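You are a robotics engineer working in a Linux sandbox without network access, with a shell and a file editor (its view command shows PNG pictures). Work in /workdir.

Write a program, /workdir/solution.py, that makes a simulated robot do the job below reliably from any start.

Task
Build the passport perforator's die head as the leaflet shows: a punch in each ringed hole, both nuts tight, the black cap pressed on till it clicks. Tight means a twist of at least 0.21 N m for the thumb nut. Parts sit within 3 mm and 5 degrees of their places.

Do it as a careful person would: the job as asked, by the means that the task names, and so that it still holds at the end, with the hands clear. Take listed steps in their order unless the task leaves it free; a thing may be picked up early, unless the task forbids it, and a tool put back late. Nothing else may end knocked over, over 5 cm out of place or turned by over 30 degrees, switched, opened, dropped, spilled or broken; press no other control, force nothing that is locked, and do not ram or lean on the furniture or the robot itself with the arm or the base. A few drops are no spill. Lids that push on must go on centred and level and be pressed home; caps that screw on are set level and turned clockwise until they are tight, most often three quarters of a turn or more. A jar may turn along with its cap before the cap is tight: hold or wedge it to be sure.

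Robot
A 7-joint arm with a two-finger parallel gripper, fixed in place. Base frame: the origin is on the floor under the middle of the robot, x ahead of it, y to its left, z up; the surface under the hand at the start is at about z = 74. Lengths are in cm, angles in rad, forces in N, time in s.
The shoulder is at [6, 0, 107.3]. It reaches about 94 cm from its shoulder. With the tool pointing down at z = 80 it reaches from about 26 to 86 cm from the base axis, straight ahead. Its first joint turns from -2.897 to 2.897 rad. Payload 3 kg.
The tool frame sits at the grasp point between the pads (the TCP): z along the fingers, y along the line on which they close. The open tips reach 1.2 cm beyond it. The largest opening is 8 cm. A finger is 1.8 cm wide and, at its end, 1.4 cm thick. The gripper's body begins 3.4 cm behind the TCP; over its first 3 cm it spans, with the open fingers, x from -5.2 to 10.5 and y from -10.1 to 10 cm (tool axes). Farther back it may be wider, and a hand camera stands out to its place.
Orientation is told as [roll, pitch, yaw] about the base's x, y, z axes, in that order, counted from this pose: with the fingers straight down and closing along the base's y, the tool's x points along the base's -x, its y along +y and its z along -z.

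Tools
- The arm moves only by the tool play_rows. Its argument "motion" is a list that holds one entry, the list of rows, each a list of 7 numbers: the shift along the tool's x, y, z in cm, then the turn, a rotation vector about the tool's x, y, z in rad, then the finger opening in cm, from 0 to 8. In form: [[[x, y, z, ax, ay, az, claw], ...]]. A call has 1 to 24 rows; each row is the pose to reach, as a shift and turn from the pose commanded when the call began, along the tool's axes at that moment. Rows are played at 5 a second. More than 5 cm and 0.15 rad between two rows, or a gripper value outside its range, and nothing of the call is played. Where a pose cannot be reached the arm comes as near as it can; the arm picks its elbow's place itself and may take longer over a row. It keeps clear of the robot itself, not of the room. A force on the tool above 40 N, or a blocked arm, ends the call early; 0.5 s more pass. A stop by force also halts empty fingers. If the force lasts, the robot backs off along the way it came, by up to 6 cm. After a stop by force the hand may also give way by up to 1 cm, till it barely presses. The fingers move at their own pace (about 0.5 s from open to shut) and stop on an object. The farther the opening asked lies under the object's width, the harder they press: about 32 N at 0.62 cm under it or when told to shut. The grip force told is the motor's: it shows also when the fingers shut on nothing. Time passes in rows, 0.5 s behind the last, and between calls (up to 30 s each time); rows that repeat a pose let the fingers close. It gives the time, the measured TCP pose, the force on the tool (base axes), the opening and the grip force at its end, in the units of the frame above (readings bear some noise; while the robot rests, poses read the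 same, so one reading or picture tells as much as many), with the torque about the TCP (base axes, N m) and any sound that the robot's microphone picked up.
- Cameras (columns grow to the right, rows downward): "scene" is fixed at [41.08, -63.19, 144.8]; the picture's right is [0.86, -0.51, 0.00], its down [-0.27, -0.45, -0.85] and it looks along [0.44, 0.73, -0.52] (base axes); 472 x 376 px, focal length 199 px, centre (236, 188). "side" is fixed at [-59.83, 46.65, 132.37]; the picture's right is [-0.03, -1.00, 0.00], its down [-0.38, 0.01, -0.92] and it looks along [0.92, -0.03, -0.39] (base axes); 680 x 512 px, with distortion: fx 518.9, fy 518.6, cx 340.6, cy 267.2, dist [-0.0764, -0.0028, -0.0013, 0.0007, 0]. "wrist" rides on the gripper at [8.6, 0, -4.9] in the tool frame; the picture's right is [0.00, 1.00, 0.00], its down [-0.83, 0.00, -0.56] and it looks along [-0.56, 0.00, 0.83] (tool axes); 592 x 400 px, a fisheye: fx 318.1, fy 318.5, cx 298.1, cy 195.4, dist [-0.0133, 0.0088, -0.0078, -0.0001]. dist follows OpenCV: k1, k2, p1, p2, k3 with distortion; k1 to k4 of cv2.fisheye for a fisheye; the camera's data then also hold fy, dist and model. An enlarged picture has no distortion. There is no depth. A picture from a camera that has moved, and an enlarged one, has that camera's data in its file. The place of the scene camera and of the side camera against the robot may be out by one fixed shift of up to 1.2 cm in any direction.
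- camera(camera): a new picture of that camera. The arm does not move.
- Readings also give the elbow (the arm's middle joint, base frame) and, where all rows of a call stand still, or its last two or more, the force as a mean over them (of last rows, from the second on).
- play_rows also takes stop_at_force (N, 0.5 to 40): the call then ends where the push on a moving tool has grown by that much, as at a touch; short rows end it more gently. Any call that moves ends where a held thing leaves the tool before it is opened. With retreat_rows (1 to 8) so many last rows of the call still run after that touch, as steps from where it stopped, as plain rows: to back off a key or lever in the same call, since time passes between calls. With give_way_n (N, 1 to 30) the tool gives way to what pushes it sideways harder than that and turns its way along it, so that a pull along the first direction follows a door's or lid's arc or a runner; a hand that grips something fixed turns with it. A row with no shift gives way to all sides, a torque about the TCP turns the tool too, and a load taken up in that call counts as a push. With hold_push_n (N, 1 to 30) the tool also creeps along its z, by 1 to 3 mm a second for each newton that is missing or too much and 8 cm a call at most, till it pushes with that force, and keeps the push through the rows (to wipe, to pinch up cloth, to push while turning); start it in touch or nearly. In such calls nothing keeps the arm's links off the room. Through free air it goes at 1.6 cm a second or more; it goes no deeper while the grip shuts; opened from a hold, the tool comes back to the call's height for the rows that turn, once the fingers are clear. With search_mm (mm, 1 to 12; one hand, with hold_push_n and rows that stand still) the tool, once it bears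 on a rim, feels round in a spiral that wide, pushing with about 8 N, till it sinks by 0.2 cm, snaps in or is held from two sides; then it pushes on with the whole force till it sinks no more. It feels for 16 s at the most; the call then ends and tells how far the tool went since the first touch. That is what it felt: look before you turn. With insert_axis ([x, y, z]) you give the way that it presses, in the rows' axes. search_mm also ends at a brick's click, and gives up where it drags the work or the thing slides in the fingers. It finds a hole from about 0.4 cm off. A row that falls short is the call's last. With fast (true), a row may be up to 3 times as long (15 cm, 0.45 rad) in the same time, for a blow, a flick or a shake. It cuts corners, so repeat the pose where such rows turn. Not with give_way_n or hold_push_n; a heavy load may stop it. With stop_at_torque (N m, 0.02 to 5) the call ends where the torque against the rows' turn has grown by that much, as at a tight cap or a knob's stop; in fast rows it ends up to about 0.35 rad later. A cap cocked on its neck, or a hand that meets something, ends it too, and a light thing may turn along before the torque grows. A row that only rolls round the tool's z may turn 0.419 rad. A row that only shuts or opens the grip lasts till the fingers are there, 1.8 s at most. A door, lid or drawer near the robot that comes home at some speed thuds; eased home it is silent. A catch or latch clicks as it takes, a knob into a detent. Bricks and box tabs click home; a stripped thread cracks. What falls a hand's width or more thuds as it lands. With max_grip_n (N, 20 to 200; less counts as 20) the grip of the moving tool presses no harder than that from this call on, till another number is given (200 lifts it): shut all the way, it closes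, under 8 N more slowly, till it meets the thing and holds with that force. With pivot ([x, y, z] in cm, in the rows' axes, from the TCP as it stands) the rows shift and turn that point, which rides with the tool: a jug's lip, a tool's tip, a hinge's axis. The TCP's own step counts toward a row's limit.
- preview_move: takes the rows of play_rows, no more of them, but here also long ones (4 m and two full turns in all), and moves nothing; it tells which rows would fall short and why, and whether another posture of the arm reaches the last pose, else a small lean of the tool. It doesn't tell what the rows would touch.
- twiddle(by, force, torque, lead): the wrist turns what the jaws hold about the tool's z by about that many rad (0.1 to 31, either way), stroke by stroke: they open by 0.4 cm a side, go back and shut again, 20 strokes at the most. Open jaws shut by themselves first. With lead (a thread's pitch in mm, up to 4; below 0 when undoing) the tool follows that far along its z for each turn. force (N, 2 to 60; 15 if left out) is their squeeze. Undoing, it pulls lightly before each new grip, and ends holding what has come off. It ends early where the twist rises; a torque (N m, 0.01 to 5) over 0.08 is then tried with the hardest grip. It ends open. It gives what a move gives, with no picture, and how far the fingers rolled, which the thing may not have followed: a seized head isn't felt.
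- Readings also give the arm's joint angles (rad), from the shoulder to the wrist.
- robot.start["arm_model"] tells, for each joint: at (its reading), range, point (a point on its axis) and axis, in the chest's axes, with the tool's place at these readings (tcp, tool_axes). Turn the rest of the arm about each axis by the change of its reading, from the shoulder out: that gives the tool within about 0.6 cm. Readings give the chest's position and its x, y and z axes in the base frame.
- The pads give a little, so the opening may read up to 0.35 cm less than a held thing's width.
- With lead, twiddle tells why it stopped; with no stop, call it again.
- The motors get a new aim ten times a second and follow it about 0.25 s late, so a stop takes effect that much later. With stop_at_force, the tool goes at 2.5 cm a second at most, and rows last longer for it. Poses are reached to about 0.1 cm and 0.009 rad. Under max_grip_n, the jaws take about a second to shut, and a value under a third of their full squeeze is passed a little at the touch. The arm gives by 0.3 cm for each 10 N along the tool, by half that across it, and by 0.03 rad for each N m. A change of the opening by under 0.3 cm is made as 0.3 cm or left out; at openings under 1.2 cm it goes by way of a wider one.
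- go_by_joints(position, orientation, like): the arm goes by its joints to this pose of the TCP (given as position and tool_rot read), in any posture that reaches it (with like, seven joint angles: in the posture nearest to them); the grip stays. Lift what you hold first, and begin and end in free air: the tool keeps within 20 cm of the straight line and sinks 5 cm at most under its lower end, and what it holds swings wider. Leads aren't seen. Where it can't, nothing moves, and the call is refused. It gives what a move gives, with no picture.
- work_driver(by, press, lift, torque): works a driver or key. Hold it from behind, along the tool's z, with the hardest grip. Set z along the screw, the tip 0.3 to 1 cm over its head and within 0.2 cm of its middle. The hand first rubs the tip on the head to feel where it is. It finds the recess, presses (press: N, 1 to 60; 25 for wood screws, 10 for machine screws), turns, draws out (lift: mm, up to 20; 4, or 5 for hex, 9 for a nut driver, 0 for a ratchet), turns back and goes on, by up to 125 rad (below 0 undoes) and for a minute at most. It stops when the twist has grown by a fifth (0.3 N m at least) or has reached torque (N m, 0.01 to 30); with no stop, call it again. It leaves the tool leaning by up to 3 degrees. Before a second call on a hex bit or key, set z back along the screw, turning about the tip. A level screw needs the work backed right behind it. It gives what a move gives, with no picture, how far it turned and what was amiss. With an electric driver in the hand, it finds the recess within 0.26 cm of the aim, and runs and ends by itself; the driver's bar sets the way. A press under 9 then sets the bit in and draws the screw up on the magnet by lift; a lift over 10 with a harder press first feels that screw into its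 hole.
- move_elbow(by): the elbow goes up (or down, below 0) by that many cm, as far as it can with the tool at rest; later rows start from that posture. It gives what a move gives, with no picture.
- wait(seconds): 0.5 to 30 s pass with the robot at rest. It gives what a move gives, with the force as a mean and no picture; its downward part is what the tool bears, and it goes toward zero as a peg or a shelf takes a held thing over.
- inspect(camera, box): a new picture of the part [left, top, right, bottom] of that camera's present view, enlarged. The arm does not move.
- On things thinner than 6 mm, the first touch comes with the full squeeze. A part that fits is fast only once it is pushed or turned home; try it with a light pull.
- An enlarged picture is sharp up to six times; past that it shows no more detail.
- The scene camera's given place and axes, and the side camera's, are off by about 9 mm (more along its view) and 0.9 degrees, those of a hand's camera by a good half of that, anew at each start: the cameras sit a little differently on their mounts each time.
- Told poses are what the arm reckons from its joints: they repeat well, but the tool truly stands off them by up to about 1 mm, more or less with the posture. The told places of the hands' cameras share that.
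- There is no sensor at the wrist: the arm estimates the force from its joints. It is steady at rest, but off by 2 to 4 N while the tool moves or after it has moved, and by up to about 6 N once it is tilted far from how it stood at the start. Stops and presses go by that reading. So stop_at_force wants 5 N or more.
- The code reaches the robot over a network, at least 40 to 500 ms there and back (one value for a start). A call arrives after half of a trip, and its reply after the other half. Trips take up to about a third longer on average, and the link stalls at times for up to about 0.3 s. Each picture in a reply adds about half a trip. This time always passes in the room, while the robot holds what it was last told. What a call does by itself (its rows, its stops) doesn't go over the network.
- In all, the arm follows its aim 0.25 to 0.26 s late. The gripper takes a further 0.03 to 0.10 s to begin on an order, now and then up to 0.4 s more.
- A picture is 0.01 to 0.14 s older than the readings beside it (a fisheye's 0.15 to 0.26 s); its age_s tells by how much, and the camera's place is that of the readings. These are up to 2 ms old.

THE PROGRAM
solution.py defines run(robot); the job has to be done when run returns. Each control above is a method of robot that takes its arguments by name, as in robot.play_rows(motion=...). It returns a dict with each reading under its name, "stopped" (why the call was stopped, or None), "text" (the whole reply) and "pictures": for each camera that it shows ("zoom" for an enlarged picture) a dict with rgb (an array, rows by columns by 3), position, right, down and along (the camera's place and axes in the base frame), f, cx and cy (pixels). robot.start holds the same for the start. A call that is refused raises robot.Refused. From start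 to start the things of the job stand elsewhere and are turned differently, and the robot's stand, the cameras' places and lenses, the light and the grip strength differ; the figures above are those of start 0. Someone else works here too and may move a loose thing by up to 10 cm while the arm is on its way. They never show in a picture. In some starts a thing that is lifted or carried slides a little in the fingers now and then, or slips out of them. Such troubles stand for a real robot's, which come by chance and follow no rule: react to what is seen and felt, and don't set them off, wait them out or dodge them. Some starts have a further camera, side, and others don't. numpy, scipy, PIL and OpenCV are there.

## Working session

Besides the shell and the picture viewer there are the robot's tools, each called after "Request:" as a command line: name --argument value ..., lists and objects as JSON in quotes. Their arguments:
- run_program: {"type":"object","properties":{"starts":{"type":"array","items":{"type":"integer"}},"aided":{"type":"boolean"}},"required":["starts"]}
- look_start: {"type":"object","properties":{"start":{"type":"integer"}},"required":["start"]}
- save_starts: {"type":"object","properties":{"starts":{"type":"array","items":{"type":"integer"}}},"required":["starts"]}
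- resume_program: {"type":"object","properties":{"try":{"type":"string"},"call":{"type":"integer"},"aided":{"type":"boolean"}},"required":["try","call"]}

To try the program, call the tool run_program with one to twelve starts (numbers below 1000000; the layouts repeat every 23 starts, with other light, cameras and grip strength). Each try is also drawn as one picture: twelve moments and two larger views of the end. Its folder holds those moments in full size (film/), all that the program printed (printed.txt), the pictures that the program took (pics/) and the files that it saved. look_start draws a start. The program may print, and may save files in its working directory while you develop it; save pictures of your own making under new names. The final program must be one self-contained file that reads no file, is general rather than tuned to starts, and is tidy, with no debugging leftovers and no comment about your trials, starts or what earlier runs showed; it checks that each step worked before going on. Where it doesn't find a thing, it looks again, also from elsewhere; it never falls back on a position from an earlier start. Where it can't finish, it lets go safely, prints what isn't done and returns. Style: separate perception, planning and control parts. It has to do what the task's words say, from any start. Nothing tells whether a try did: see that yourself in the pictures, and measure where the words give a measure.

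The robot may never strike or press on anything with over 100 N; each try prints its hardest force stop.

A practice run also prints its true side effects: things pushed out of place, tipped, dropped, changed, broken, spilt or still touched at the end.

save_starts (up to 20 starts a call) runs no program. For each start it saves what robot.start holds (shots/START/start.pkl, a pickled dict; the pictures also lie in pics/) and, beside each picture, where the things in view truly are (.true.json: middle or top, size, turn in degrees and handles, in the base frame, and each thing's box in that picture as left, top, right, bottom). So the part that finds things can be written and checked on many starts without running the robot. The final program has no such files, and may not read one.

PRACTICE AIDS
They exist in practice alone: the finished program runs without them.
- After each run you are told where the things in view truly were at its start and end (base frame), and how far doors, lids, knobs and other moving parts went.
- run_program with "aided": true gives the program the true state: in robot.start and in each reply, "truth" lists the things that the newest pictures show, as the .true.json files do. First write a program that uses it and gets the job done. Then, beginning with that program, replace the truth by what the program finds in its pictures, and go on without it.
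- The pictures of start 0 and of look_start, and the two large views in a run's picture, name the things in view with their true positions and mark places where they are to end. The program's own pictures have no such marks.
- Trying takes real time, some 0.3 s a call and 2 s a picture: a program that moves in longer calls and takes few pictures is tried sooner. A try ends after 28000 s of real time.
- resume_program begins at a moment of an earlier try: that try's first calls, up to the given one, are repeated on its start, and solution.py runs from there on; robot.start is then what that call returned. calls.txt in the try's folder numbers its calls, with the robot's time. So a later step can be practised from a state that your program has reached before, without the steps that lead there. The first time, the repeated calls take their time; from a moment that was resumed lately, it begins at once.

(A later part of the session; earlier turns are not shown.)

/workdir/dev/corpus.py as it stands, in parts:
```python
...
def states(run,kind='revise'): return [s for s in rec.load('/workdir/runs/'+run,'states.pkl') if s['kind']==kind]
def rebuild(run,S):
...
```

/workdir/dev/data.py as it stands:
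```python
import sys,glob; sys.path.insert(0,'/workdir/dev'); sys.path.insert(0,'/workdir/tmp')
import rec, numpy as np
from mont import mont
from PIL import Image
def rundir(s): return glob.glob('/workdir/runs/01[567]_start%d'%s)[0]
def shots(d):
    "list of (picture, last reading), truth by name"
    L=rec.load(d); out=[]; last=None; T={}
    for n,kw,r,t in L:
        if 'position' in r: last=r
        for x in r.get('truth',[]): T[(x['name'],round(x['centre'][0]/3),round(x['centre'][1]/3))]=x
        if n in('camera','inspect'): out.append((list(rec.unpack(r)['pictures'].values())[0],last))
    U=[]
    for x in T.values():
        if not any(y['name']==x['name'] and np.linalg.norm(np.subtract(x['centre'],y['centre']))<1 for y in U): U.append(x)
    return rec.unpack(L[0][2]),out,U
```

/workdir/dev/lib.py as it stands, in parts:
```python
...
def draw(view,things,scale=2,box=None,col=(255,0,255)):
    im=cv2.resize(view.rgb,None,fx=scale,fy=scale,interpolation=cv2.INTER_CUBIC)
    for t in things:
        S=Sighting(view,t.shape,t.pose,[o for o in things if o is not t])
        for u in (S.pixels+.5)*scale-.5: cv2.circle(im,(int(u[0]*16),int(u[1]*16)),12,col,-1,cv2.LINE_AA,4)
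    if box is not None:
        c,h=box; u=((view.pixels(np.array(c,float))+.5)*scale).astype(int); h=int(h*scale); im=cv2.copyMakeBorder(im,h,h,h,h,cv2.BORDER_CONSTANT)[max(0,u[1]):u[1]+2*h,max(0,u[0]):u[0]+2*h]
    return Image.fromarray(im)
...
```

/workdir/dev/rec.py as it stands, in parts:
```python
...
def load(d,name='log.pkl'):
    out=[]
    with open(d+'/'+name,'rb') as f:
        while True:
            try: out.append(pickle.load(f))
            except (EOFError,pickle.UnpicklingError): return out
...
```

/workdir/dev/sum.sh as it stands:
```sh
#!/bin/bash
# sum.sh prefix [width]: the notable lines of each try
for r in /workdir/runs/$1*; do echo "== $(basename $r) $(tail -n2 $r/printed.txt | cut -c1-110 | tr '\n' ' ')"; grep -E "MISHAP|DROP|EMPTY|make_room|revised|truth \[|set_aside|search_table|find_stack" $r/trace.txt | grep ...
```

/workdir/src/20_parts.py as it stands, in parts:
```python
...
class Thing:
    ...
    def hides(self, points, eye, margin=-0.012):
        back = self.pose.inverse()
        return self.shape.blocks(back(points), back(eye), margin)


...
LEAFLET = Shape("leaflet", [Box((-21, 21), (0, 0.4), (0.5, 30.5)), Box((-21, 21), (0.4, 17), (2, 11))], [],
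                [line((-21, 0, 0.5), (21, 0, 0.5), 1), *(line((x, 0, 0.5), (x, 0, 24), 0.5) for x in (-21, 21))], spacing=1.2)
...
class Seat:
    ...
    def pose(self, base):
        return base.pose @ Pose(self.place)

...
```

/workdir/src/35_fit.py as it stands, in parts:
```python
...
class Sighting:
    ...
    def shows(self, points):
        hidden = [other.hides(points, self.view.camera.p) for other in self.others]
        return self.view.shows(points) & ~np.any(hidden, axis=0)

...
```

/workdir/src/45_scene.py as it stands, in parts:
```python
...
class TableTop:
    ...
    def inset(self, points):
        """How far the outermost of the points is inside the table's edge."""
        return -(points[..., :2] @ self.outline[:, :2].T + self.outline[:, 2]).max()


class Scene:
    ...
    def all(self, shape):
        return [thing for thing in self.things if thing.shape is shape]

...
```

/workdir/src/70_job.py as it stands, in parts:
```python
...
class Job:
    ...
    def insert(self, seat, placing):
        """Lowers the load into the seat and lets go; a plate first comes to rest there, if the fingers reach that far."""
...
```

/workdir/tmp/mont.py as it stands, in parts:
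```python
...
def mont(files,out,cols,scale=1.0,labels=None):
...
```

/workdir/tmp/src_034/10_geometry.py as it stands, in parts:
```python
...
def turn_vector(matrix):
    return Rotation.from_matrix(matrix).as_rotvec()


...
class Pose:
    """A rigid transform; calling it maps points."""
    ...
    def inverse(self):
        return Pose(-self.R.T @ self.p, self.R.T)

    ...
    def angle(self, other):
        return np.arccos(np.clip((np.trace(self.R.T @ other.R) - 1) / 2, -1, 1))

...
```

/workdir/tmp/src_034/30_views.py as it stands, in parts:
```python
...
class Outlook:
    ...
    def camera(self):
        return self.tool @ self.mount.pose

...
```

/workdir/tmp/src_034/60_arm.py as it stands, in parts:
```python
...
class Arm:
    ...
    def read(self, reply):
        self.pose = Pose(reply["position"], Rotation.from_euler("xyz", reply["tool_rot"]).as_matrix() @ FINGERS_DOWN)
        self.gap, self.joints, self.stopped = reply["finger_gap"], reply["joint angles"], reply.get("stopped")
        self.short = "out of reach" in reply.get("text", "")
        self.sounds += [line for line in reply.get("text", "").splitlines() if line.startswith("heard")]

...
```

Request:
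run_program --starts '[9,13,34,36,43,20,11,32,12,14]' --aided true

```text
start 9: the program ran to its end; ended at 314 s after 116 calls; force stops 0; side effects: none; picture: runs/035_start9/film.png
truly, at the start (base frame, cm): die shoe middle [52.6, 59.0, 78.5], turned -45.0 degrees; die plate middle [29.7, 81.7, 75.3], turned 126.0 degrees; punch holder middle [41.4, 54.1, 74.5], turned 129.0 degrees; backing plate middle [19.9, 63.3, 74.8], turned 135.0 degrees; die punch middle [34.4, 45.3, 75.9], turned 167.0 degrees; die punch middle [44.9, 33.4, 75.9], turned -180.0 degrees; die punch middle [62.9, 49.8, 75.9], turned -179.0 degrees; die punch middle [48.1, 35.5, 75.9], turned -176.0 degrees; die punch middle [60.0, 18.7, 75.9], turned -117.0 degrees; die punch middle [77.7, 24.8, 75.9], turned 121.0 degrees; die punch middle [56.2, 24.8, 75.9], turned 125.0 degrees; die punch middle [52.7, 31.6, 75.9], turned 38.0 degrees; urethane spring middle [73.8, 49.0, 75.2], turned -163.0 degrees; urethane spring middle [56.6, 35.7, 75.2], turned 6.0 degrees; thumb nut middle [60.8, 42.6, 74.7], turned -155.0 degrees; thumb nut middle [82.5, 26.0, 74.7], turned 153.0 degrees
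truly, at the end (base frame, cm): die shoe middle [52.6, 59.0, 78.5], turned -45.0 degrees; die plate middle [31.7, 89.6, 75.1], turned 138.0 degrees; punch holder middle [41.4, 54.1, 74.5], turned 129.0 degrees; backing plate middle [19.9, 63.3, 74.8], turned 135.0 degrees; die punch middle [34.4, 45.3, 75.9], turned 167.0 degrees; die punch middle [44.9, 33.4, 75.9], turned -180.0 degrees; die punch middle [62.9, 49.8, 75.9], turned -179.0 degrees; die punch middle [48.1, 35.5, 75.9], turned -176.0 degrees; die punch middle [60.0, 18.7, 75.9], turned -117.0 degrees; die punch middle [77.7, 24.8, 75.9], turned 121.0 degrees; die punch middle [56.2, 24.8, 75.9], turned 125.0 degrees; die punch middle [52.7, 31.6, 75.9], turned 38.0 degrees; urethane spring middle [73.8, 49.0, 75.2], turned -163.0 degrees; urethane spring middle [56.6, 35.7, 75.2], turned 6.0 degrees; thumb nut middle [60.8, 42.6, 74.7], turned -155.0 degrees; thumb nut middle [82.5, 26.0, 74.7], turned 153.0 degrees
Stopped: the die plate can't be grasped. Not done: seat a die plate (1x), seat a spring (2x), seat a punch holder (1x), seat a punch (8x), seat a backing plate (1x), seat a thumb nut (2x), run down a thumb nut (2x), tighten a thumb nut (2x), seat a cap (1x), press the cap home (1x).
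calls 116 sim 314 real 653 cpu 157 drops 0 MB 202

start 13: the program ran to its end; ended at 766 s after 323 calls; force stops 0; side effects: none; picture: runs/035_start13/film.png
truly, at the start (base frame, cm): die shoe middle [33.4, 52.5, 78.5], turned 140.0 degrees; die plate middle [-0.6, 60.8, 75.3], turned 27.0 degrees; punch holder middle [13.7, 45.5, 74.5], turned 38.0 degrees; backing plate middle [11.9, 82.9, 76.2], turned 125.0 degrees; die punch middle [17.4, 40.4, 75.9], turned 142.0 degrees; die punch middle [24.6, 46.0, 75.9], turned 114.0 degrees; die punch middle [21.5, 35.0, 75.9], turned -69.0 degrees; die punch middle [66.2, 26.8, 75.9], turned 115.0 degrees; die punch middle [39.5, 41.2, 75.9], turned -65.0 degrees; die punch middle [58.4, 20.6, 75.9], turned -92.0 degrees; die punch middle [45.9, 17.1, 75.9], turned -160.0 degrees; die punch middle [41.0, 11.3, 75.9], turned 166.0 degrees; urethane spring middle [36.3, 38.4, 75.2], turned -157.0 degrees; urethane spring middle [62.8, 39.7, 75.2], turned -72.0 degrees; thumb nut middle [56.6, 16.3, 74.7], turned 61.0 degrees; thumb nut middle [53.4, 10.9, 74.7], turned -169.0 degrees
truly, at the end (base frame, cm): die shoe middle [33.4, 52.5, 78.5], turned 140.0 degrees; die plate middle [33.4, 52.5, 76.1], turned -40.0 degrees; punch holder middle [33.3, 52.5, 79.4], turned -40.0 degrees; backing plate middle [33.3, 52.5, 81.7], turned 140.0 degrees; die punch middle [34.9, 51.1, 79.0], turned 167.0 degrees; die punch middle [32.2, 51.1, 79.0], turned -103.0 degrees; die punch middle [37.7, 51.1, 79.0], turned -166.0 degrees; die punch middle [28.9, 53.8, 79.0], turned -10.0 degrees; die punch middle [31.8, 53.8, 79.0], turned 167.0 degrees; die punch middle [31.3, 56.5, 79.0],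 turned -101.0 degrees; die punch middle [34.5, 53.8, 79.0], turned -118.0 degrees; die punch middle [35.4, 48.4, 79.0], turned -137.0 degrees; urethane spring middle [28.1, 57.0, 77.6], turned -144.0 degrees; urethane spring middle [38.8, 47.9, 77.6], turned -58.0 degrees; thumb nut middle [56.6, 16.3, 74.7], turned 61.0 degrees; thumb nut middle [53.4, 10.9, 74.7], turned -169.0 degrees
Stopped: dev stop. Not done: seat a thumb nut (2x), run down a thumb nut (2x), tighten a thumb nut (2x), seat a cap (1x), press the cap home (1x).
calls 323 sim 766 real 1144 cpu 207 drops 2 MB 216

start 34: the program ran to its end; ended at 690 s after 342 calls; force stops 0; side effects: none; picture: runs/035_start34/film.png
truly, at the start (base frame, cm): die shoe middle [41.8, 54.9, 78.5], turned -29.0 degrees; die plate middle [20.2, 66.2, 75.7], turned -52.0 degrees; punch holder middle [32.7, 47.2, 74.5], turned 131.0 degrees; backing plate middle [32.0, 72.3, 75.9], turned -104.0 degrees; die punch middle [58.7, 59.6, 75.9], turned 70.0 degrees; die punch middle [49.6, 64.6, 75.9], turned 108.0 degrees; die punch middle [57.6, 39.1, 75.9], turned -14.0 degrees; die punch middle [68.1, 16.5, 75.9], turned 16.0 degrees; die punch middle [54.9, 50.4, 75.9], turned 137.0 degrees; die punch middle [49.2, 35.4, 75.9], turned -141.0 degrees; die punch middle [52.6, 24.7, 75.9], turned -44.0 degrees; die punch middle [55.0, 33.2, 75.9], turned 116.0 degrees; urethane spring middle [71.6, 23.9, 75.2], turned -14.0 degrees; urethane spring middle [77.8, 21.8, 75.2], turned -137.0 degrees; thumb nut middle [53.8, 45.0, 74.7], turned -174.0 degrees; thumb nut middle [46.9, 28.4, 74.7], turned -122.0 degrees
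truly, at the end (base frame, cm): die shoe middle [41.8, 54.9, 78.5], turned -29.0 degrees; die plate middle [41.8, 54.9, 76.1], turned -29.0 degrees; punch holder middle [41.9, 54.8, 79.4], turned 151.0 degrees; backing plate middle [41.9, 54.9, 81.7], turned -29.0 degrees; die punch middle [46.4, 54.3, 79.0], turned 75.0 degrees; die punch middle [37.3, 55.4, 79.0], turned 118.0 degrees; die punch middle [41.0, 53.3, 79.0], turned -98.0 degrees; die punch middle [43.7, 53.9, 79.0], turned 106.0 degrees; die punch middle [44.7, 51.2, 79.0], turned 75.0 degrees; die punch middle [40.0, 55.9, 79.0], turned -73.0 degrees; die punch middle [39.0, 58.5, 79.0], turned 124.0 degrees; die punch middle [42.7, 56.4, 79.0], turned 59.0 degrees; urethane spring middle [35.7, 58.3, 77.6], turned 37.0 degrees; urethane spring middle [47.9, 51.5, 77.6], turned -120.0 degrees; thumb nut middle [53.8, 45.0, 74.7], turned -174.0 degrees; thumb nut middle [46.9, 28.4, 74.7], turned -122.0 degrees
Stopped: dev stop. Not done: seat a thumb nut (2x), run down a thumb nut (2x), tighten a thumb nut (2x), seat a cap (1x), press the cap home (1x).
calls 342 sim 690 real 1076 cpu 179 drops 4 MB 220

start 36: the program ran to its end; ended at 806 s after 311 calls; force stops 0; side effects: none; picture: runs/035_start36/film.png
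truly, at the start (base frame, cm): die shoe middle [33.4, 52.5, 78.5], turned 140.0 degrees; die plate middle [-0.6, 60.8, 75.3], turned 27.0 degrees; punch holder middle [13.7, 45.5, 74.5], turned 38.0 degrees; backing plate middle [11.9, 82.9, 76.2], turned 125.0 degrees; die punch middle [17.4, 40.4, 75.9], turned 142.0 degrees; die punch middle [24.6, 46.0, 75.9], turned 114.0 degrees; die punch middle [21.5, 35.0, 75.9], turned -69.0 degrees; die punch middle [66.2, 26.8, 75.9], turned 115.0 degrees; die punch middle [39.5, 41.2, 75.9], turned -65.0 degrees; die punch middle [58.4, 20.6, 75.9], turned -92.0 degrees; die punch middle [45.9, 17.2, 75.9], turned -160.0 degrees; die punch middle [41.0, 11.3, 75.9], turned 166.0 degrees; urethane spring middle [36.3, 38.4, 75.2], turned -157.0 degrees; urethane spring middle [62.8, 39.7, 75.2], turned -72.0 degrees; thumb nut middle [56.6, 16.4, 74.7], turned 61.0 degrees; thumb nut middle [53.4, 10.9, 74.7], turned -169.0 degrees
truly, at the end (base frame, cm): die shoe middle [33.4, 52.5, 78.5], turned 140.0 degrees; die plate middle [33.4, 52.5, 76.1], turned -40.0 degrees; punch holder middle [33.4, 52.5, 79.4], turned -40.0 degrees; backing plate middle [11.9, 82.9, 76.2], turned 125.0 degrees; die punch middle [34.5, 53.8, 79.0], turned -169.0 degrees; die punch middle [31.7, 53.8, 79.0], turned 3.0 degrees; die punch middle [35.0, 51.1, 79.0], turned -96.0 degrees; die punch middle [28.9, 53.8, 79.0], turned 95.0 degrees; die punch middle [36.9, 57.5, 74.5], turned 114.0 degrees; die punch middle [31.2, 56.5, 79.0], turned -104.0 degrees; die punch middle [32.3, 51.1, 79.0], turned -174.0 degrees; die punch middle [35.4, 48.4, 79.0], turned -158.0 degrees; urethane spring middle [28.0, 57.0, 77.6], turned -138.0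 degrees; urethane spring middle [38.7, 47.9, 77.6], turned -54.0 degrees; thumb nut middle [56.6, 16.4, 74.7], turned 61.0 degrees; thumb nut middle [53.4, 10.9, 74.7], turned -169.0 degrees
Stopped: the punch can't be grasped. Not done: seat a punch (1x), seat a backing plate (1x), seat a thumb nut (2x), run down a thumb nut (2x), tighten a thumb nut (2x), seat a cap (1x), press the cap home (1x).
calls 311 sim 806 real 1130 cpu 241 drops 1 MB 201

start 43: the program ran to its end; ended at 646 s after 328 calls; force stops 0; side effects: none; picture: runs/035_start43/film.png
truly, at the start (base frame, cm): die shoe middle [47.9, 44.0, 78.5], turned 143.0 degrees; die plate middle [23.9, 37.4, 74.3], turned -33.0 degrees; punch holder middle [33.2, 57.1, 75.9], turned -11.0 degrees; backing plate middle [44.7, 31.1, 74.8], turned 140.0 degrees; die punch middle [35.6, 20.4, 75.9], turned 54.0 degrees; die punch middle [48.4, 18.3, 75.9], turned 118.0 degrees; die punch middle [60.6, 6.9, 75.9], turned 75.0 degrees; die punch middle [62.4, 12.6, 75.9], turned -137.0 degrees; die punch middle [65.4, 33.8, 75.9], turned 174.0 degrees; die punch middle [64.4, 8.3, 75.9], turned -88.0 degrees; die punch middle [73.3, 9.7, 75.9], turned -131.0 degrees; urethane spring middle [39.3, 22.4, 75.2], turned -23.0 degrees; urethane spring middle [53.6, 6.2, 75.2], turned 103.0 degrees; thumb nut middle [53.5, 22.6, 74.7], turned -59.0 degrees; thumb nut middle [92.4, 14.4, 74.7], turned 136.0 degrees; strike cap middle [78.7, 7.9, 74.9], turned -109.0 degrees
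truly, at the end (base frame, cm): die shoe middle [47.9, 44.0, 78.5], turned 143.0 degrees; die plate middle [47.9, 44.1, 76.1], turned -37.0 degrees; punch holder middle [47.9, 44.0, 79.4], turned -37.0 degrees; backing plate middle [47.9, 44.0, 81.7], turned 143.0 degrees; die punch middle [46.3, 45.3, 79.0], turned 43.0 degrees; die punch middle [43.5, 45.1, 79.0], turned 139.0 degrees; die punch middle [46.8, 42.5, 79.0], turned -32.0 degrees; die punch middle [49.6, 42.7, 79.0], turned 25.0 degrees; urethane spring middle [42.2, 48.2, 77.6], turned 3.0 degrees; thumb nut middle [53.5, 22.6, 74.7], turned -59.0 degrees; thumb nut middle [92.4, 14.4, 74.7], turned 136.0 degrees; strike cap middle [78.7, 7.9, 74.9], turned -109.0 degrees; leaflet middle [63.4, 57.7, 87.3], turned -46.0 degrees; die plate rest middle [30.1, 54.1, 74.7], turned -45.0 degrees; punch block middle [70.7, 21.2, 75.2], turned -45.0 degrees
Stopped: dev stop. Not done: seat a thumb nut (2x), run down a thumb nut (2x), tighten a thumb nut (2x), seat a cap (1x), press the cap home (1x).
calls 328 sim 646 real 970 cpu 146 drops 2 MB 219

start 20: the program ran to its end; ended at 569 s after 295 calls; force stops 0; side effects: none; picture: runs/035_start20/film.png
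truly, at the start (base frame, cm): die shoe middle [47.9, 44.0, 78.5], turned 143.0 degrees; die plate middle [23.9, 37.4, 74.3], turned -33.0 degrees; punch holder middle [33.2, 57.1, 75.9], turned -11.0 degrees; backing plate middle [44.7, 31.1, 74.8], turned 140.0 degrees; die punch middle [35.6, 20.4, 75.9], turned 54.0 degrees; die punch middle [80.7, 16.7, 75.9], turned -169.0 degrees; die punch middle [48.4, 18.3, 75.9], turned 118.0 degrees; die punch middle [60.6, 6.9, 75.9], turned 75.0 degrees; die punch middle [62.4, 12.6, 75.9], turned -137.0 degrees; die punch middle [65.4, 33.8, 75.9], turned 174.0 degrees; die punch middle [64.4, 8.3, 75.9], turned -88.0 degrees; die punch middle [73.3, 9.7, 75.9], turned -131.0 degrees; urethane spring middle [39.3, 22.4, 75.2], turned -23.0 degrees; urethane spring middle [53.6, 6.2, 75.2], turned 103.0 degrees; thumb nut middle [53.5, 22.6, 74.7], turned -59.0 degrees; thumb nut middle [92.4, 14.4, 74.7], turned 136.0 degrees
truly, at the end (base frame, cm): die shoe middle [47.9, 44.0, 78.5], turned 143.0 degrees; die plate middle [48.0, 44.0, 76.1], turned -37.0 degrees; punch holder middle [47.9, 44.0, 79.4], turned -37.0 degrees; backing plate middle [47.9, 44.0, 81.7], turned 143.0 degrees; die punch middle [45.6, 47.9, 79.0], turned 63.0 degrees; die punch middle [52.3, 42.9, 79.0], turned 62.0 degrees; die punch middle [46.2, 45.2, 79.0], turned -77.0 degrees; die punch middle [46.8, 42.6, 79.0], turned -9.0 degrees; die punch middle [43.5, 45.2, 79.0], turned 45.0 degrees; die punch middle [50.2, 40.0, 79.0], turned -9.0 degrees; die punch middle [48.9, 45.4, 79.0], turned 13.0 degrees; die punch middle [49.6, 42.7, 79.0], turned 148.0 degrees; urethane spring middle [42.3, 48.2, 77.6], turned -4.0 degrees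; urethane spring middle [53.5, 39.7, 77.6], turned 132.0 degrees; thumb nut middle [53.5, 22.6, 74.7], turned -59.0 degrees; thumb nut middle [92.4, 14.4, 74.7], turned 136.0 degrees
Stopped: dev stop. Not done: seat a thumb nut (2x), run down a thumb nut (2x), tighten a thumb nut (2x), seat a cap (1x), press the cap home (1x).
calls 295 sim 568 real 916 cpu 133 drops 1 MB 228

start 11: the program ran to its end; ended at 869 s after 413 calls; force stops 0; side effects: none; picture: runs/035_start11/film.png
truly, at the start (base frame, cm): die shoe middle [41.9, 54.9, 78.5], turned -29.0 degrees; die plate middle [20.2, 66.2, 75.7], turned -52.0 degrees; punch holder middle [32.7, 47.2, 74.5], turned 131.0 degrees; backing plate middle [32.0, 72.3, 75.9], turned -104.0 degrees; die punch middle [58.7, 59.5, 75.9], turned 70.0 degrees; die punch middle [49.6, 64.6, 75.9], turned 108.0 degrees; die punch middle [57.6, 39.1, 75.9], turned -14.0 degrees; die punch middle [68.1, 16.5, 75.9], turned 16.0 degrees; die punch middle [54.9, 50.4, 75.9], turned 137.0 degrees; die punch middle [49.2, 35.4, 75.9], turned -141.0 degrees; die punch middle [52.6, 24.7, 75.9], turned -44.0 degrees; die punch middle [55.0, 33.2, 75.9], turned 116.0 degrees; urethane spring middle [71.6, 23.9, 75.2], turned -14.0 degrees; urethane spring middle [77.8, 21.8, 75.2], turned -137.0 degrees; thumb nut middle [53.8, 44.9, 74.7], turned -174.0 degrees; thumb nut middle [46.9, 28.4, 74.7], turned -122.0 degrees
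truly, at the end (base frame, cm): die shoe middle [41.9, 55.0, 78.5], turned -29.0 degrees; die plate middle [41.9, 55.0, 76.1], turned -29.0 degrees; punch holder middle [41.9, 54.9, 79.4], turned 151.0 degrees; backing plate middle [41.9, 55.0, 81.7], turned -29.0 degrees; die punch middle [46.4, 54.4, 79.0], turned 52.0 degrees; die punch middle [44.6, 51.3, 79.0], turned 179.0 degrees; die punch middle [42.7, 56.5, 79.0], turned -167.0 degrees; die punch middle [37.3, 55.4, 79.0], turned 35.0 degrees; die punch middle [41.0, 53.3, 79.0], turned -107.0 degrees; die punch middle [40.1, 55.9, 79.0], turned -4.0 degrees; die punch middle [39.1, 58.5, 79.0], turned 161.0 degrees; urethane spring middle [35.8, 58.4, 77.6], turned 21.0 degrees; urethane spring middle [48.0, 51.5, 77.6], turned -110.0 degrees; thumb nut middle [53.8, 44.9, 74.7], turned -174.0 degrees; thumb nut middle [46.9, 28.4, 74.7], turned -122.0 degrees; strike cap middle [77.7, 48.9, 74.9], turned 113.0 degrees
Stopped: dev stop. Not done: seat a thumb nut (2x), run down a thumb nut (2x), tighten a thumb nut (2x), seat a cap (1x), press the cap home (1x).
calls 413 sim 869 real 1377 cpu 239 drops 2 MB 215

start 32: the program ran to its end; ended at 805 s after 340 calls; force stops 0; side effects: none; picture: runs/035_start32/film.png
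truly, at the start (base frame, cm): die shoe middle [52.6, 59.0, 78.5], turned -45.0 degrees; die plate middle [29.7, 81.7, 75.3], turned 126.0 degrees; punch holder middle [41.4, 54.1, 74.5], turned 129.0 degrees; backing plate middle [19.9, 63.3, 74.8], turned 135.0 degrees; die punch middle [34.4, 45.3, 75.9], turned 167.0 degrees; die punch middle [44.9, 33.4, 75.9], turned -180.0 degrees; die punch middle [62.9, 49.8, 75.9], turned -179.0 degrees; die punch middle [48.1, 35.5, 75.9], turned -176.0 degrees; die punch middle [77.7, 24.8, 75.9], turned 121.0 degrees; die punch middle [56.2, 24.8, 75.9], turned 125.0 degrees; die punch middle [52.7, 31.6, 75.9], turned 38.0 degrees; urethane spring middle [73.8, 49.0, 75.2], turned -163.0 degrees; urethane spring middle [56.6, 35.8, 75.2], turned 6.0 degrees; thumb nut middle [60.7, 42.6, 74.7], turned -155.0 degrees; thumb nut middle [82.5, 26.0, 74.7], turned 153.0 degrees; strike cap middle [53.2, 42.6, 74.9], turned -136.0 degrees
truly, at the end (base frame, cm): die shoe middle [52.6, 58.9, 78.5], turned -45.0 degrees; die plate middle [52.7, 59.0, 76.1], turned 135.0 degrees; punch holder middle [52.6, 59.0, 79.4], turned 135.0 degrees; backing plate middle [52.6, 59.0, 81.9], turned 135.0 degrees; die punch middle [51.1, 60.4, 79.0], turned -162.0 degrees; die punch middle [50.9, 63.2, 79.0], turned -143.0 degrees; die punch middle [51.4, 57.7, 79.0], turned -29.0 degrees; die punch middle [53.8, 60.2, 79.0], turned 17.0 degrees; die punch middle [48.4, 60.7, 79.0], turned 14.0 degrees; urethane spring middle [57.6, 54.0, 77.6], turned -156.0 degrees; urethane spring middle [47.7, 63.9, 77.6], turned 22.0 degrees; thumb nut middle [60.7, 42.6, 74.7], turned -155.0 degrees; thumb nut middle [82.5, 26.0, 74.7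], turned 153.0 degrees; strike cap middle [53.2, 42.6, 74.9], turned -136.0 degrees; die plate rest middle [33.6, 71.8, 74.7], turned -45.0 degrees; leaflet middle [74.3, 67.8, 87.3], turned -44.0 degrees
Stopped: dev stop. Not done: seat a thumb nut (2x), run down a thumb nut (2x), tighten a thumb nut (2x), seat a cap (1x), press the cap home (1x).
calls 340 sim 805 real 1177 cpu 185 drops 2 MB 208

start 12: the program ran to its end; ended at 2095 s after 917 calls; force stops 0; side effects: none; picture: runs/035_start12/film.png
truly, at the start (base frame, cm): die shoe middle [39.7, 45.7, 78.5], turned -61.0 degrees; die plate middle [1.6, 59.6, 75.3], turned -177.0 degrees; punch holder middle [10.1, 69.4, 75.9], turned -55.0 degrees; backing plate middle [15.3, 84.2, 75.6], turned -156.0 degrees; die punch middle [25.7, 26.5, 75.9], turned -68.0 degrees; die punch middle [70.4, 37.0, 75.9], turned 76.0 degrees; die punch middle [74.4, 29.5, 75.9], turned 140.0 degrees; die punch middle [18.3, 34.9, 75.9], turned 84.0 degrees; die punch middle [30.0, 37.7, 75.9], turned 152.0 degrees; die punch middle [37.2, 31.1, 75.9], turned -73.0 degrees; die punch middle [22.3, 24.9, 75.9], turned 144.0 degrees; die punch middle [29.4, 28.3, 75.9], turned 106.0 degrees; urethane spring middle [31.9, 22.7, 75.2], turned 9.0 degrees; urethane spring middle [42.8, 30.6, 75.2], turned 161.0 degrees; thumb nut middle [62.1, 33.8, 74.7], turned -60.0 degrees; thumb nut middle [47.0, 14.7, 74.7], turned 75.0 degrees
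truly, at the end (base frame, cm): die shoe middle [39.7, 45.7, 78.5], turned -61.0 degrees; die plate middle [39.7, 45.8, 76.1], turned 119.0 degrees; punch holder middle [39.7, 45.7, 79.4], turned -61.0 degrees; backing plate middle [15.3, 84.3, 75.6], turned -156.0 degrees; die punch middle [38.1, 44.9, 79.0], turned -88.0 degrees; die punch middle [43.3, 42.9, 79.0], turned 37.0 degrees; die punch middle [48.4, 48.4, 74.5], turned -112.0 degrees; die punch middle [41.3, 46.5, 79.0], turned 38.0 degrees; die punch middle [40.2, 41.2, 79.0], turned -17.0 degrees; die punch middle [40.7, 43.9, 79.0], turned -89.0 degrees; die punch middle [38.7, 47.6, 79.0], turned 38.0 degrees; die punch middle [39.3, 50.3, 79.0], turned -80.0 degrees; urethane spring middle [36.3, 51.9, 77.6], turned 26.0 degrees; urethane spring middle [43.1, 39.6, 77.6], turned 165.0 degrees; thumb nut middle [62.1, 33.8, 74.7], turned -60.0 degrees; thumb nut middle [47.0, 14.7, 74.7], turned 75.0 degrees
Stopped: no loose punch is in sight. Not done: seat a punch (1x), seat a backing plate (1x), seat a thumb nut (2x), run down a thumb nut (2x), tighten a thumb nut (2x), seat a cap (1x), press the cap home (1x).
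calls 917 sim 2095 real 2320 cpu 547 drops 2 MB 254

start 14: the program ran to its end; ended at 755 s after 367 calls; force stops 0; side effects: none; picture: runs/035_start14/film.png
truly, at the start (base frame, cm): die shoe middle [66.0, 9.8, 78.5], turned -88.0 degrees; die plate middle [59.8, 30.8, 75.4], turned -123.0 degrees; punch holder middle [51.4, 7.2, 74.5], turned -5.0 degrees; backing plate middle [84.0, 37.4, 75.1], turned 30.0 degrees; die punch middle [79.4, -22.8, 75.9], turned -28.0 degrees; die punch middle [85.6, -20.3, 75.9], turned -108.0 degrees; die punch middle [60.6, -45.7, 75.9], turned 32.0 degrees; die punch middle [50.7, -23.3, 75.9], turned 137.0 degrees; die punch middle [77.9, -42.8, 75.9], turned -68.0 degrees; die punch middle [54.8, -13.1, 75.9], turned 106.0 degrees; die punch middle [58.6, -13.4, 75.9], turned -101.0 degrees; die punch middle [72.8, -39.2, 75.9], turned 79.0 degrees; urethane spring middle [58.2, -8.0, 75.2], turned -74.0 degrees; urethane spring middle [49.6, -0.4, 75.2], turned -52.0 degrees; thumb nut middle [50.3, -9.9, 74.7], turned -70.0 degrees; thumb nut middle [76.0, 1.2, 74.7], turned 152.0 degrees
truly, at the end (base frame, cm): die shoe middle [66.0, 9.8, 78.5], turned -88.0 degrees; die plate middle [66.1, 9.7, 76.1], turned 92.0 degrees; punch holder middle [66.0, 9.7, 79.4], turned -88.0 degrees; backing plate middle [66.0, 9.7, 81.7], turned -88.0 degrees; die punch middle [66.1, 7.6, 79.0], turned -44.0 degrees; die punch middle [64.0, 13.8, 79.0], turned -6.0 degrees; die punch middle [67.7, 14.0, 79.0], turned 88.0 degrees; die punch middle [65.9, 11.8, 79.0], turned 100.0 degrees; die punch middle [67.9, 5.6, 79.0], turned -80.0 degrees; die punch middle [64.2, 9.6, 79.0], turned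 102.0 degrees; die punch middle [67.8, 9.7, 79.0], turned -80.0 degrees; die punch middle [64.3, 5.4, 79.0], turned 132.0 degrees; urethane spring middle [66.2, 2.8, 77.6], turned -64.0 degrees; urethane spring middle [65.8, 16.8, 77.6], turned -35.0 degrees; thumb nut middle [50.3, -9.9, 74.7], turned -70.0 degrees; thumb nut middle [76.0, 1.2, 74.7], turned 152.0 degrees
Stopped: dev stop. Not done: seat a thumb nut (2x), run down a thumb nut (2x), tighten a thumb nut (2x), seat a cap (1x), press the cap home (1x).
calls 367 sim 755 real 1090 cpu 202 drops 2 MB 197
```

```bash
cd /workdir; for s in 9 36 12 32; do dev/sum.sh 035_start$s 190 22; done; grep -n -A12 "insert backing" runs/035_start32/trace.txt | sed 's/  */ /g' | cut -c1-170
```

```text
== 035_start9 Stopped: the die plate can't be grasped. Not done: seat a die plate (1x), seat a spring (2x), seat a punch hol calls 116 sim 314 real 653 cpu 157 drops 0 MB 202 
44 MISHAP things have moved round the die plate
54 revised: gone die plate@[29.98 81.62 75.05]T0.12 | new die plate@[31.89 89.55 74.73]T0.09 err [0.17 -0.03 -0.07]
54 MISHAP the die plate can't be grasped
64 new
64 MISHAP the die plate can't be grasped
74 new
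74 MISHAP the die plate can't be grasped
84 new
84 MISHAP the die plate can't be grasped
94 new
94 MISHAP the die plate can't be grasped
104 new
104 MISHAP the die plate can't be grasped
114 new
114 MISHAP the die plate can't be grasped
== 035_start36 Stopped: the punch can't be grasped. Not done: seat a punch (1x), seat a backing plate (1x), seat a thumb nut  calls 311 sim 806 real 1130 cpu 241 drops 1 MB 201 
147 DROP punch u 0.52 [31.76 53.9 90.57]/[-0.62 -0. -0.]
159 new punch@[37.47 55.61 74.3]T1.45 err [0.12 -0.06 0.03]
242 MISHAP the punch can't be grasped
251 revised: gone punch@[37.47 55.61 74.3]T1.45 | new punch@[36.89 58.8 71.2] err [-0.01 1.3 -1.4]
251 MISHAP the punch can't be grasped
260 revised: gone punch@[36.89 58.8 71.2] | new punch@[37.45 55.63 74.3]T1.45 err [0.11 -0.04 0.03]
260 MISHAP the punch can't be grasped
269 revised: gone punch@[37.45 55.63 74.3]T1.45 | new punch@[36.87 58.81 71.2] err [-0.03 1.31 -1.4]
269 MISHAP the punch can't be grasped
278 revised: gone punch@[36.87 58.81 71.2] | new punch@[37.45 55.59 74.3]T1.45 err [0.12 -0.07 0.03]
278 MISHAP the punch can't be grasped
289 revised: gone punch@[37.45 55.59 74.3]T1.45 | new punch@[37.46 55.58 74.3]T1.45 err [0.13 -0.08 0.03]
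289 MISHAP the punch can't be grasped
299 revised: gone punch@[37.46 55.58 74.3]T1.45 | new punch@[36.87 58.84 71.2] err [-0.03 1.34 -1.4]
299 MISHAP the punch can't be grasped
309 revised: gone punch@[36.87 58.84 71.2] | new punch@[37.17 55.56 74.3]T1.45 err [-0.01 -0.07 0.03]
309 MISHAP the punch can't be grasped
== 035_start12 Stopped: no loose punch is in sight. Not done: seat a punch (1x), seat a backing plate (1x), seat a thumb nut  calls 917 sim 2095 real 2320 cpu 547 drops 2 MB 254 
114 DROP punch u 0.55 [49.47 41.92 94.27]/[1.97 0. -0.]
125 new | missing ['punch']
125 truth [([48.4, 48.4, 74.5], 82)]
134 new | missing ['punch']
134 truth [([48.4, 48.4, 74.5], 82)]
134 > search_table
171 new | missing ['punch']
171 truth [([48.4, 48.4, 74.5], 82)]
249 DROP punch u 0.09 [30.22 29.29 85.19]/[2.62 0. 0.]
260 new punch@[29.57 28.57 74.3]T1.45 err [0.01 0. 0.03] | missing ['punch']
260 truth [([48.4, 48.4, 74.5], 82)]
273 new | missing ['punch']
273 truth [([48.4, 48.4, 74.5], 82)]
282 new | missing ['punch']
282 truth [([48.4, 48.4, 74.5], 82)]
295 new | missing ['punch']
295 truth [([48.4, 48.4, 74.5], 82)]
295 > search_table
332 revised: gone punch@[29.57 28.57 74.3]T1.45 | new punch@[29.66 28.43 74.3]T1.45 err [0.06 -0.1 0.03] | missing ['punch']
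332 truth [([48.4, 48.4, 74.5], 82)]
356 MISHAP the punch slipped out of the fingers
367 new punch@[25.92 30.37 74.] err [0.02 0.07 0.] | missing ['punch']
== 035_start32 Stopped: dev stop. Not done: seat a thumb nut (2x), run down a thumb nut (2x), tighten a thumb nut (2x), seat  calls 340 sim 805 real 1177 cpu 185 drops 2 MB 208 
44 > set_aside .
88 MISHAP things have moved round the spring
98 revised: gone spring@[56.58 35.74 74.] | new spring@[56.9 28.17 74.] err [0. -0.03 0.05]
123 MISHAP the punch holder slipped out of the fingers
134 new punch holder@[41.27 53.98 73.91] err [-0.03 -0.02 -0.09]
174 DROP punch u 1.13 [54.34 54.69 85.21]/[2.96 -0. -0.01]
186 new punch@[54.31 54.78 76.96] err [0.01 0.06 -0.14]
209 DROP punch u 0.30 [54.58 41.8 87.24]/[-0.95 0. -0.]
221 new punch@[55.71 42.74 74.3]T1.45 err [0.09 -0.11 0.03]
295 > set_aside .
469: 331 787.5 > insert backing plate[0. 0. 6.9] drop 0.00 [52.67 58.99 80.83]/[0. 0. 2.36]
470- 334 793.5 lined [-0.02 0.01 0.25] [-0.02 -0.02 0.01]
471- 335 797.2 feel e [-0.03 0. 0.18] 
472- 335 797.2 > release 4.00
473- 336 799.8 fingers 6.6 6.56
474- 337 801.3 > confirm backing plate[0. 0. 6.9] backing plate@[52.64 58.99 80.96]
475- 338 801.3 fit stack 0.55 d [-0.01 -0. -0.04] [-0. -0. 0.] err [ 0.04 0.1 -0.04]
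476- 338 801.3 stack die shoe [52.65 58.99 73.96] 2.363 err [ 0.04 0.1 -0.04]
477- 338 801.3 fit backing plate 0.76 d [ 0.03 -0.04 0.11] [-0.02 -0.02 -0. ] err [ 0.06 -0.02 -0.16]
478- 338 801.3 chk backing plate 0.77 d [ 0.04 -0.05 0.13] [-0.03 -0.02 -0. ] err [ 0.06 -0.03 -0.14]
```

```bash
cd /workdir && cat dev/tr.sh; dev/tr.sh 035_start9 45 116 200 | grep -v -E "chk|fit |stack " | head -50
```

```text
#!/bin/bash
# tr.sh run from to [width]
cut -c1-${4:-175} /workdir/runs/$1/trace.txt | awk -v a=$2 -v b=$3 '$1>=a && $1<=b' | sed -e 's/  */ /g' -e 's/\[ /[/g' -e 's/ \]/]/g' -e 's/-0\. /0 /g' -e 's/0\. /0 /g' -e 's/-0\.\]/0]/g' -e 's/0\.\]/0]/g' -e 's/\([^0-9]\)0\./\1./g'
 45 91.2 > look_round [29.95 81.65 75.35]
 46 94.8 went [25.81 75.2 96.74]/[-.12 .24 0] e [.01 .02 .05] q [0 .86 .24 1.32]
 48 99.1 went [26.8 70.99 96.38]/[1.29 .15 0] e [-.04 -.05 0] q [.12 1.02 -.09 .04]
 50 103.4 went [30.89 73.83 96.51]/[2.79 .19 0] e [-.03 -.01 -.05] q [.25 .92 -.4 -1.37]
 53 109.6 swung
 53 109.6 went [29.29 80.27 93.75]/[-2. .45 0] e [-.02 .05 -.01] q [-.03 1.23 -.09 -2.92]
 54 109.6 revised: gone die plate@[29.98 81.62 75.05]T.12 | new die plate@[31.89 89.55 74.73]T.09 err [.17 -.03 -.07] | missing []
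 54 109.6 > fill die plate[0 0 1.8]
 54 109.6 > pick die plate@[31.89 89.55 74.73]T.09 .
 54 109.6 > pick die plate@[31.89 89.55 74.73]T.09 .
 54 109.6 > drag_free die plate@[31.89 89.55 74.73]T.09
 54 109.6 MISHAP the die plate can't be grasped
 54 109.6 > recover [31.87 89.57 75.03]
 55 129.2 > look_round [31.87 89.57 75.03]
 56 131.0 went [29.32 81.4 96.73]/[-2. .45 0] e [.03 -.02 -.03] q [-.01 1.13 -.1 -2.92]
 58 135.5 went [30.89 74.98 99.53]/[2.79 .2 0] e [-.04 -.06 -.03] q [-.24 .7 .01 -1.53]
 60 140.5 went [26.89 72.25 99.38]/[1.29 .15 0] e [.02 .02 0] q [-.43 .79 .34 -.11]
 63 146.8 swung
 63 146.8 went [23.86 69.59 102.7]/[-.11 .24 0] e [-.01 -.04 .01] q [.04 1.29 .23 1.3]
 64 146.8 revised: gone | new | missing []
 64 146.8 > fill die plate[0 0 1.8]
 64 146.8 > pick die plate@[31.9 89.54 74.69]T.10 .
 64 146.8 > pick die plate@[31.9 89.54 74.69]T.10 .
 64 146.8 > drag_free die plate@[31.9 89.54 74.69]T.10
 64 146.8 MISHAP the die plate can't be grasped
 64 146.8 > recover [31.88 89.56 74.99]
 65 160.6 > look_round [31.88 89.56 74.99]
 66 162.4 went [23.84 69.62 102.66]/[-.11 .24 0] e [-.03 -.01 -.03] q [.04 1.29 .23 1.3]
 68 166.7 went [26.82 72.18 99.37]/[1.29 .15 0] e [-.05 -.04 -.01] q [.16 .81 -.12 .04]
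 70 171.8 went [30.97 75.01 99.56]/[2.79 .2 0] e [.04 -.02 0] q [.3 .63 -.46 -1.41]
 73 178.0 swung
 73 178.0 went [29.31 81.43 96.76]/[-1.99 .44 0] e [.01 .02 0] q [.03 1.13 -.12 -2.92]
 74 178.0 revised: gone | new | missing []
 74 178.0 > fill die plate[0 0 1.8]
 74 178.0 > pick die plate@[31.92 89.54 74.71]T.09 .
 74 178.0 > pick die plate@[31.92 89.54 74.71]T.09 .
 74 178.0 > drag_free die plate@[31.92 89.54 74.71]T.09
 74 178.0 MISHAP the die plate can't be grasped
 74 178.0 > recover [31.89 89.56 75.01]
 75 191.7 > look_round [31.89 89.56 75.01]
 76 193.1 went [29.28 81.4 96.8]/[-1.99 .45 0] e [-.03 -.01 .04] q [.03 1.14 -.13 -2.91]
 78 197.6 went [30.91 75.01 99.57]/[2.79 .2 0] e [-.04 -.02 .01] q [-.21 .67 -.02 -1.51]
 80 202.6 went [26.92 72.22 99.34]/[1.29 .15 0] e [.04 0 -.04] q [-.4 .81 .31 -.1]
 83 208.8 swung
 83 208.8 went [23.88 69.68 102.69]/[-.11 .25 0] e [0 .05 0] q [.04 1.29 .23 1.31]
 84 208.8 revised: gone | new | missing []
 84 208.8 > fill die plate[0 0 1.8]
 84 208.8 > pick die plate@[31.88 89.51 74.75]T.10 .
 84 208.8 > pick die plate@[31.88 89.51 74.75]T.10 .
 84 208.8 > drag_free die plate@[31.88 89.51 74.75]T.10
```

```bash
cd /workdir && export OMP_NUM_THREADS=1 OPENBLAS_NUM_THREADS=1; cat > tmp/u2.py <<'E'
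"tilt and height of plates at confirm"
import sys; sys.path.insert(0,'/workdir/dev')
from lib import *
out={}
for d in sorted(glob.glob('/workdir/runs/03*')):
    tr=open(d+'/trace.txt').read().splitlines(); C={int(l.split()[0])+1 for l in tr if '> confirm' in l}
    for f in rec.load(d,'fits.pkl'):
        if f['caller']=='locate' and f['n'] in C and f['shape'] in('die plate','punch holder','backing plate'):
            a,b=Pose(*f['prior']),Pose(*f['pose']); v=turn_vector(a.R.T@b.R); out.setdefault(f['shape'],[]).append((a.angle(b),v[0],v[1],b.p[2]-a.p[2],d[14:]))
for k,v in out.items(): print(k,len(v),'median %.3f'%np.median([x[0] for x in v]),*['\n   %.3f roll %.3f pitch %.3f dz %.2f %s'%x for x in sorted(v,reverse=True)[:5]])
E
python tmp/u2.py; for r in runs/035*; do echo $r $(grep -A4 "insert backing" $r/trace.txt | grep -E "feel|fingers" | sed 's/  */ /g' | cut -c1-90); done; cat tmp/p7.py; python tmp/c10.py 035_start12:125 035_start36:251 2>&1 | cut -c1-260
```

```text
die plate 47 median 0.004 
   0.007 roll -0.001 pitch 0.002 dz 0.01 030_start30 
   0.006 roll 0.004 pitch -0.004 dz -0.02 030_start34 
   0.005 roll -0.003 pitch 0.003 dz -0.00 032_start45 
   0.005 roll -0.005 pitch -0.001 dz 0.00 032_start42 
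   0.005 roll 0.004 pitch 0.002 dz 0.01 031_start4
punch holder 47 median 0.002 
   0.004 roll -0.004 pitch 0.001 dz -0.00 030_start33 
   0.003 roll 0.003 pitch 0.001 dz 0.01 030_start32 
   0.003 roll 0.003 pitch -0.001 dz 0.00 031_start5 
   0.003 roll 0.003 pitch 0.001 dz 0.00 032_start48 
   0.003 roll -0.003 pitch 0.001 dz 0.01 032_start43
backing plate 91 median 0.008 
   0.040 roll -0.004 pitch 0.039 dz 0.18 031_start1 
   0.037 roll 0.018 pitch -0.031 dz 0.11 034_start36 
   0.033 roll 0.005 pitch -0.032 dz 0.20 030_start34 
   0.026 roll 0.004 pitch 0.026 dz 0.11 035_start32 
   0.025 roll 0.001 pitch 0.025 dz 0.14 034_start13
runs/035_start11 408 864.4 feel e [ 0.02 -0.01 0.08] 409 865.2 fingers 6.6 6.56
runs/035_start12
runs/035_start13 316 752.9 feel e [-0.01 -0.01 0.46] stopped in row 13: the force on the tool changed b 318 759.6 feel e [0.02 0. 0.11]
runs/035_start14 362 750.2 feel e [-0.01 -0.01 0.2 ] stopped in row 14: the force on the tool changed b 363 751.2 fingers 2.6 2.65
runs/035_start20 290 562.9 feel e [0.02 0.06 0.1 ] 291 564.0 fingers 2.6 2.58
runs/035_start32 335 797.2 feel e [-0.03 0. 0.18] 336 799.8 fingers 6.6 6.56
runs/035_start34 337 685.5 feel e [0.03 0.05 0.07] 338 686.5 fingers 6.6 6.58
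runs/035_start36
runs/035_start43 323 640.5 feel e [ 0. -0. 0.11] 324 641.5 fingers 2.6 2.55
runs/035_start9
"plans for the fallen parts after revise states: RUN:n (the state after call n)"
import sys; sys.path.insert(0,'/workdir/dev')
from corpus import *
for a in sys.argv[1:]:
    run,n=a.split(':'); S=next(s for s in rec.load('/workdir/runs/'+run,'states.pkl') if s['n']>=int(n) and s['kind']=='revise'); sc,V,T,m=rebuild(run,S); sc.revise(V,S['centre'],S['radius']); k=Kinematics(log(run)[0][2]); aim=Pose(*S['aim'])
    for th in [t for t in sc.things if t not in sc.seated and t.shape.paint and t.pose.tilt>.3]:
        t0=time.time(); P=Planner(k,sc.others(th),aim); spots=list(itertools.islice(P.free_spots(th.shape,sc.table,th.middle),0,40,8))
        g,c=P.grasp(th,lambda L:next((3*r for r,*_ in P.stowings(L,spots[:1])),np.inf),(),True); sh=sc.stack()[0].pose
        o=g and 'w%.1f rough%d c%.1f yaw%.2f p%.2f part in tool %s'%(g.width,g.rough,c,wrap(hand_yaw(g.tool.R)-sh.yaw),hand_angles(g.tool.R)[1],g.tool.inverse()(th.middle).round(1))
        if not g and not th.shape.round: w=P.dragging(th,sc.table); o=w and 'drag %s %s shift %s'%(sh.inverse()(w[0].p),np.round(hand_angles(w[0].R),2),sh.R.T@w[1])
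        print(a,th.shape.name,sh.inverse()(th.middle).round(1),(sh.R.T@th.pose.R[:,2]).round(1),'->',o,'%.0fs'%(time.time()-t0),flush=True)
035_start12:125 die punch [48.4 48.4 74.5] 82 things near []
 roughs 33 top paints [0.15, 0.14, 0.14, 0.11, 0.08, 0.06, 0.03, 0.02, 0.01, 0.01, 0.0, 0.0, 0.0, 0.0]
Traceback (most recent call last):
  File "/workdir/tmp/c10.py", line 7, in <module>
    x=unknown(sc,T)[0]; c=np.array(x['centre']); sh=NAME[x['name']]; print(a,x['name'],c,x['tilt'],'things near',[(t.shape.name,t.middle.round(1).tolist()) for t in sc.things if np.linalg.norm(t.middle-c)<6])
      ~~~~~~~~~~~~~^^^
IndexError: list index out of range
```

View /workdir/tmp/a.png

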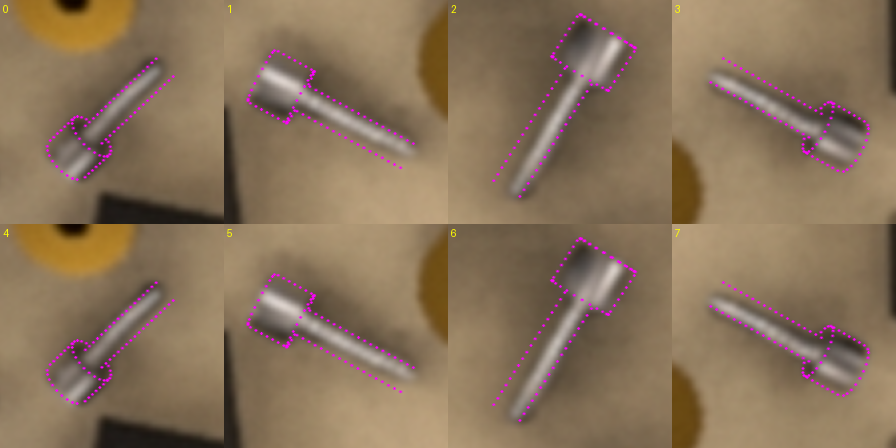

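```bash
cd /workdir && export OMP_NUM_THREADS=1 OPENBLAS_NUM_THREADS=1; cat > tmp/u3.py <<'E'
"crops round a point: RUN:n:x,y,z ..."
import sys; sys.path.insert(0,'/workdir/dev')
from corpus import *
ims=[]
for a in sys.argv[1:]:
    run,n,c=a.split(':'); c=np.array([float(x) for x in c.split(',')]); S=next(s for s in states(run) if s['n']==int(n)); sc,V,T,m=rebuild(run,S)
    K=sorted(range(len(V)),key=lambda k:np.linalg.norm(V[k].camera.p-c)+99*(not V[k].shows(c[None])[0]))[:4]
    for k in K: ims.append(draw(V[k],[],1.5,(c,75)))
    print(a,[(bool(V[k].shows(c[None])[0]),[t.shape.name for t in sc.things if t.hides(c[None],V[k].camera.p)[0]]) for k in K], 'leaflet frame',[t.pose.inverse()(c).round(1) for t in sc.all(LEAFLET)],'table inset %.1f'%sc.table.inset(c))
mont(ims,'/workdir/tmp/a.png',4,1)
E
python tmp/u3.py 035_start12:125:48.4,48.4,74.5 035_start12:171:48.4,48.4,74.5 035_start36:251:36.9,57.5,74.5 035_start9:54:31.9,89.5,75
```

```text
035_start12:125:48.4,48.4,74.5 [(True, []), (True, []), (True, []), (True, [])] leaflet frame [array([10.3, -0.9,  0.1])] table inset 31.7
035_start12:171:48.4,48.4,74.5 [(True, []), (True, []), (True, []), (True, [])] leaflet frame [array([10.3, -0.9,  0.1])] table inset 31.7
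035_start36:251:36.9,57.5,74.5 [(True, ['punch']), (True, ['punch']), (True, ['punch']), (True, ['punch'])] leaflet frame [array([-4.8, -3.3, -1.3])] table inset 33.4
035_start9:54:31.9,89.5,75 [(True, []), (True, []), (True, []), (True, [])] leaflet frame [array([-45.8,  -4.4,  -1.4])] table inset 9.9
```

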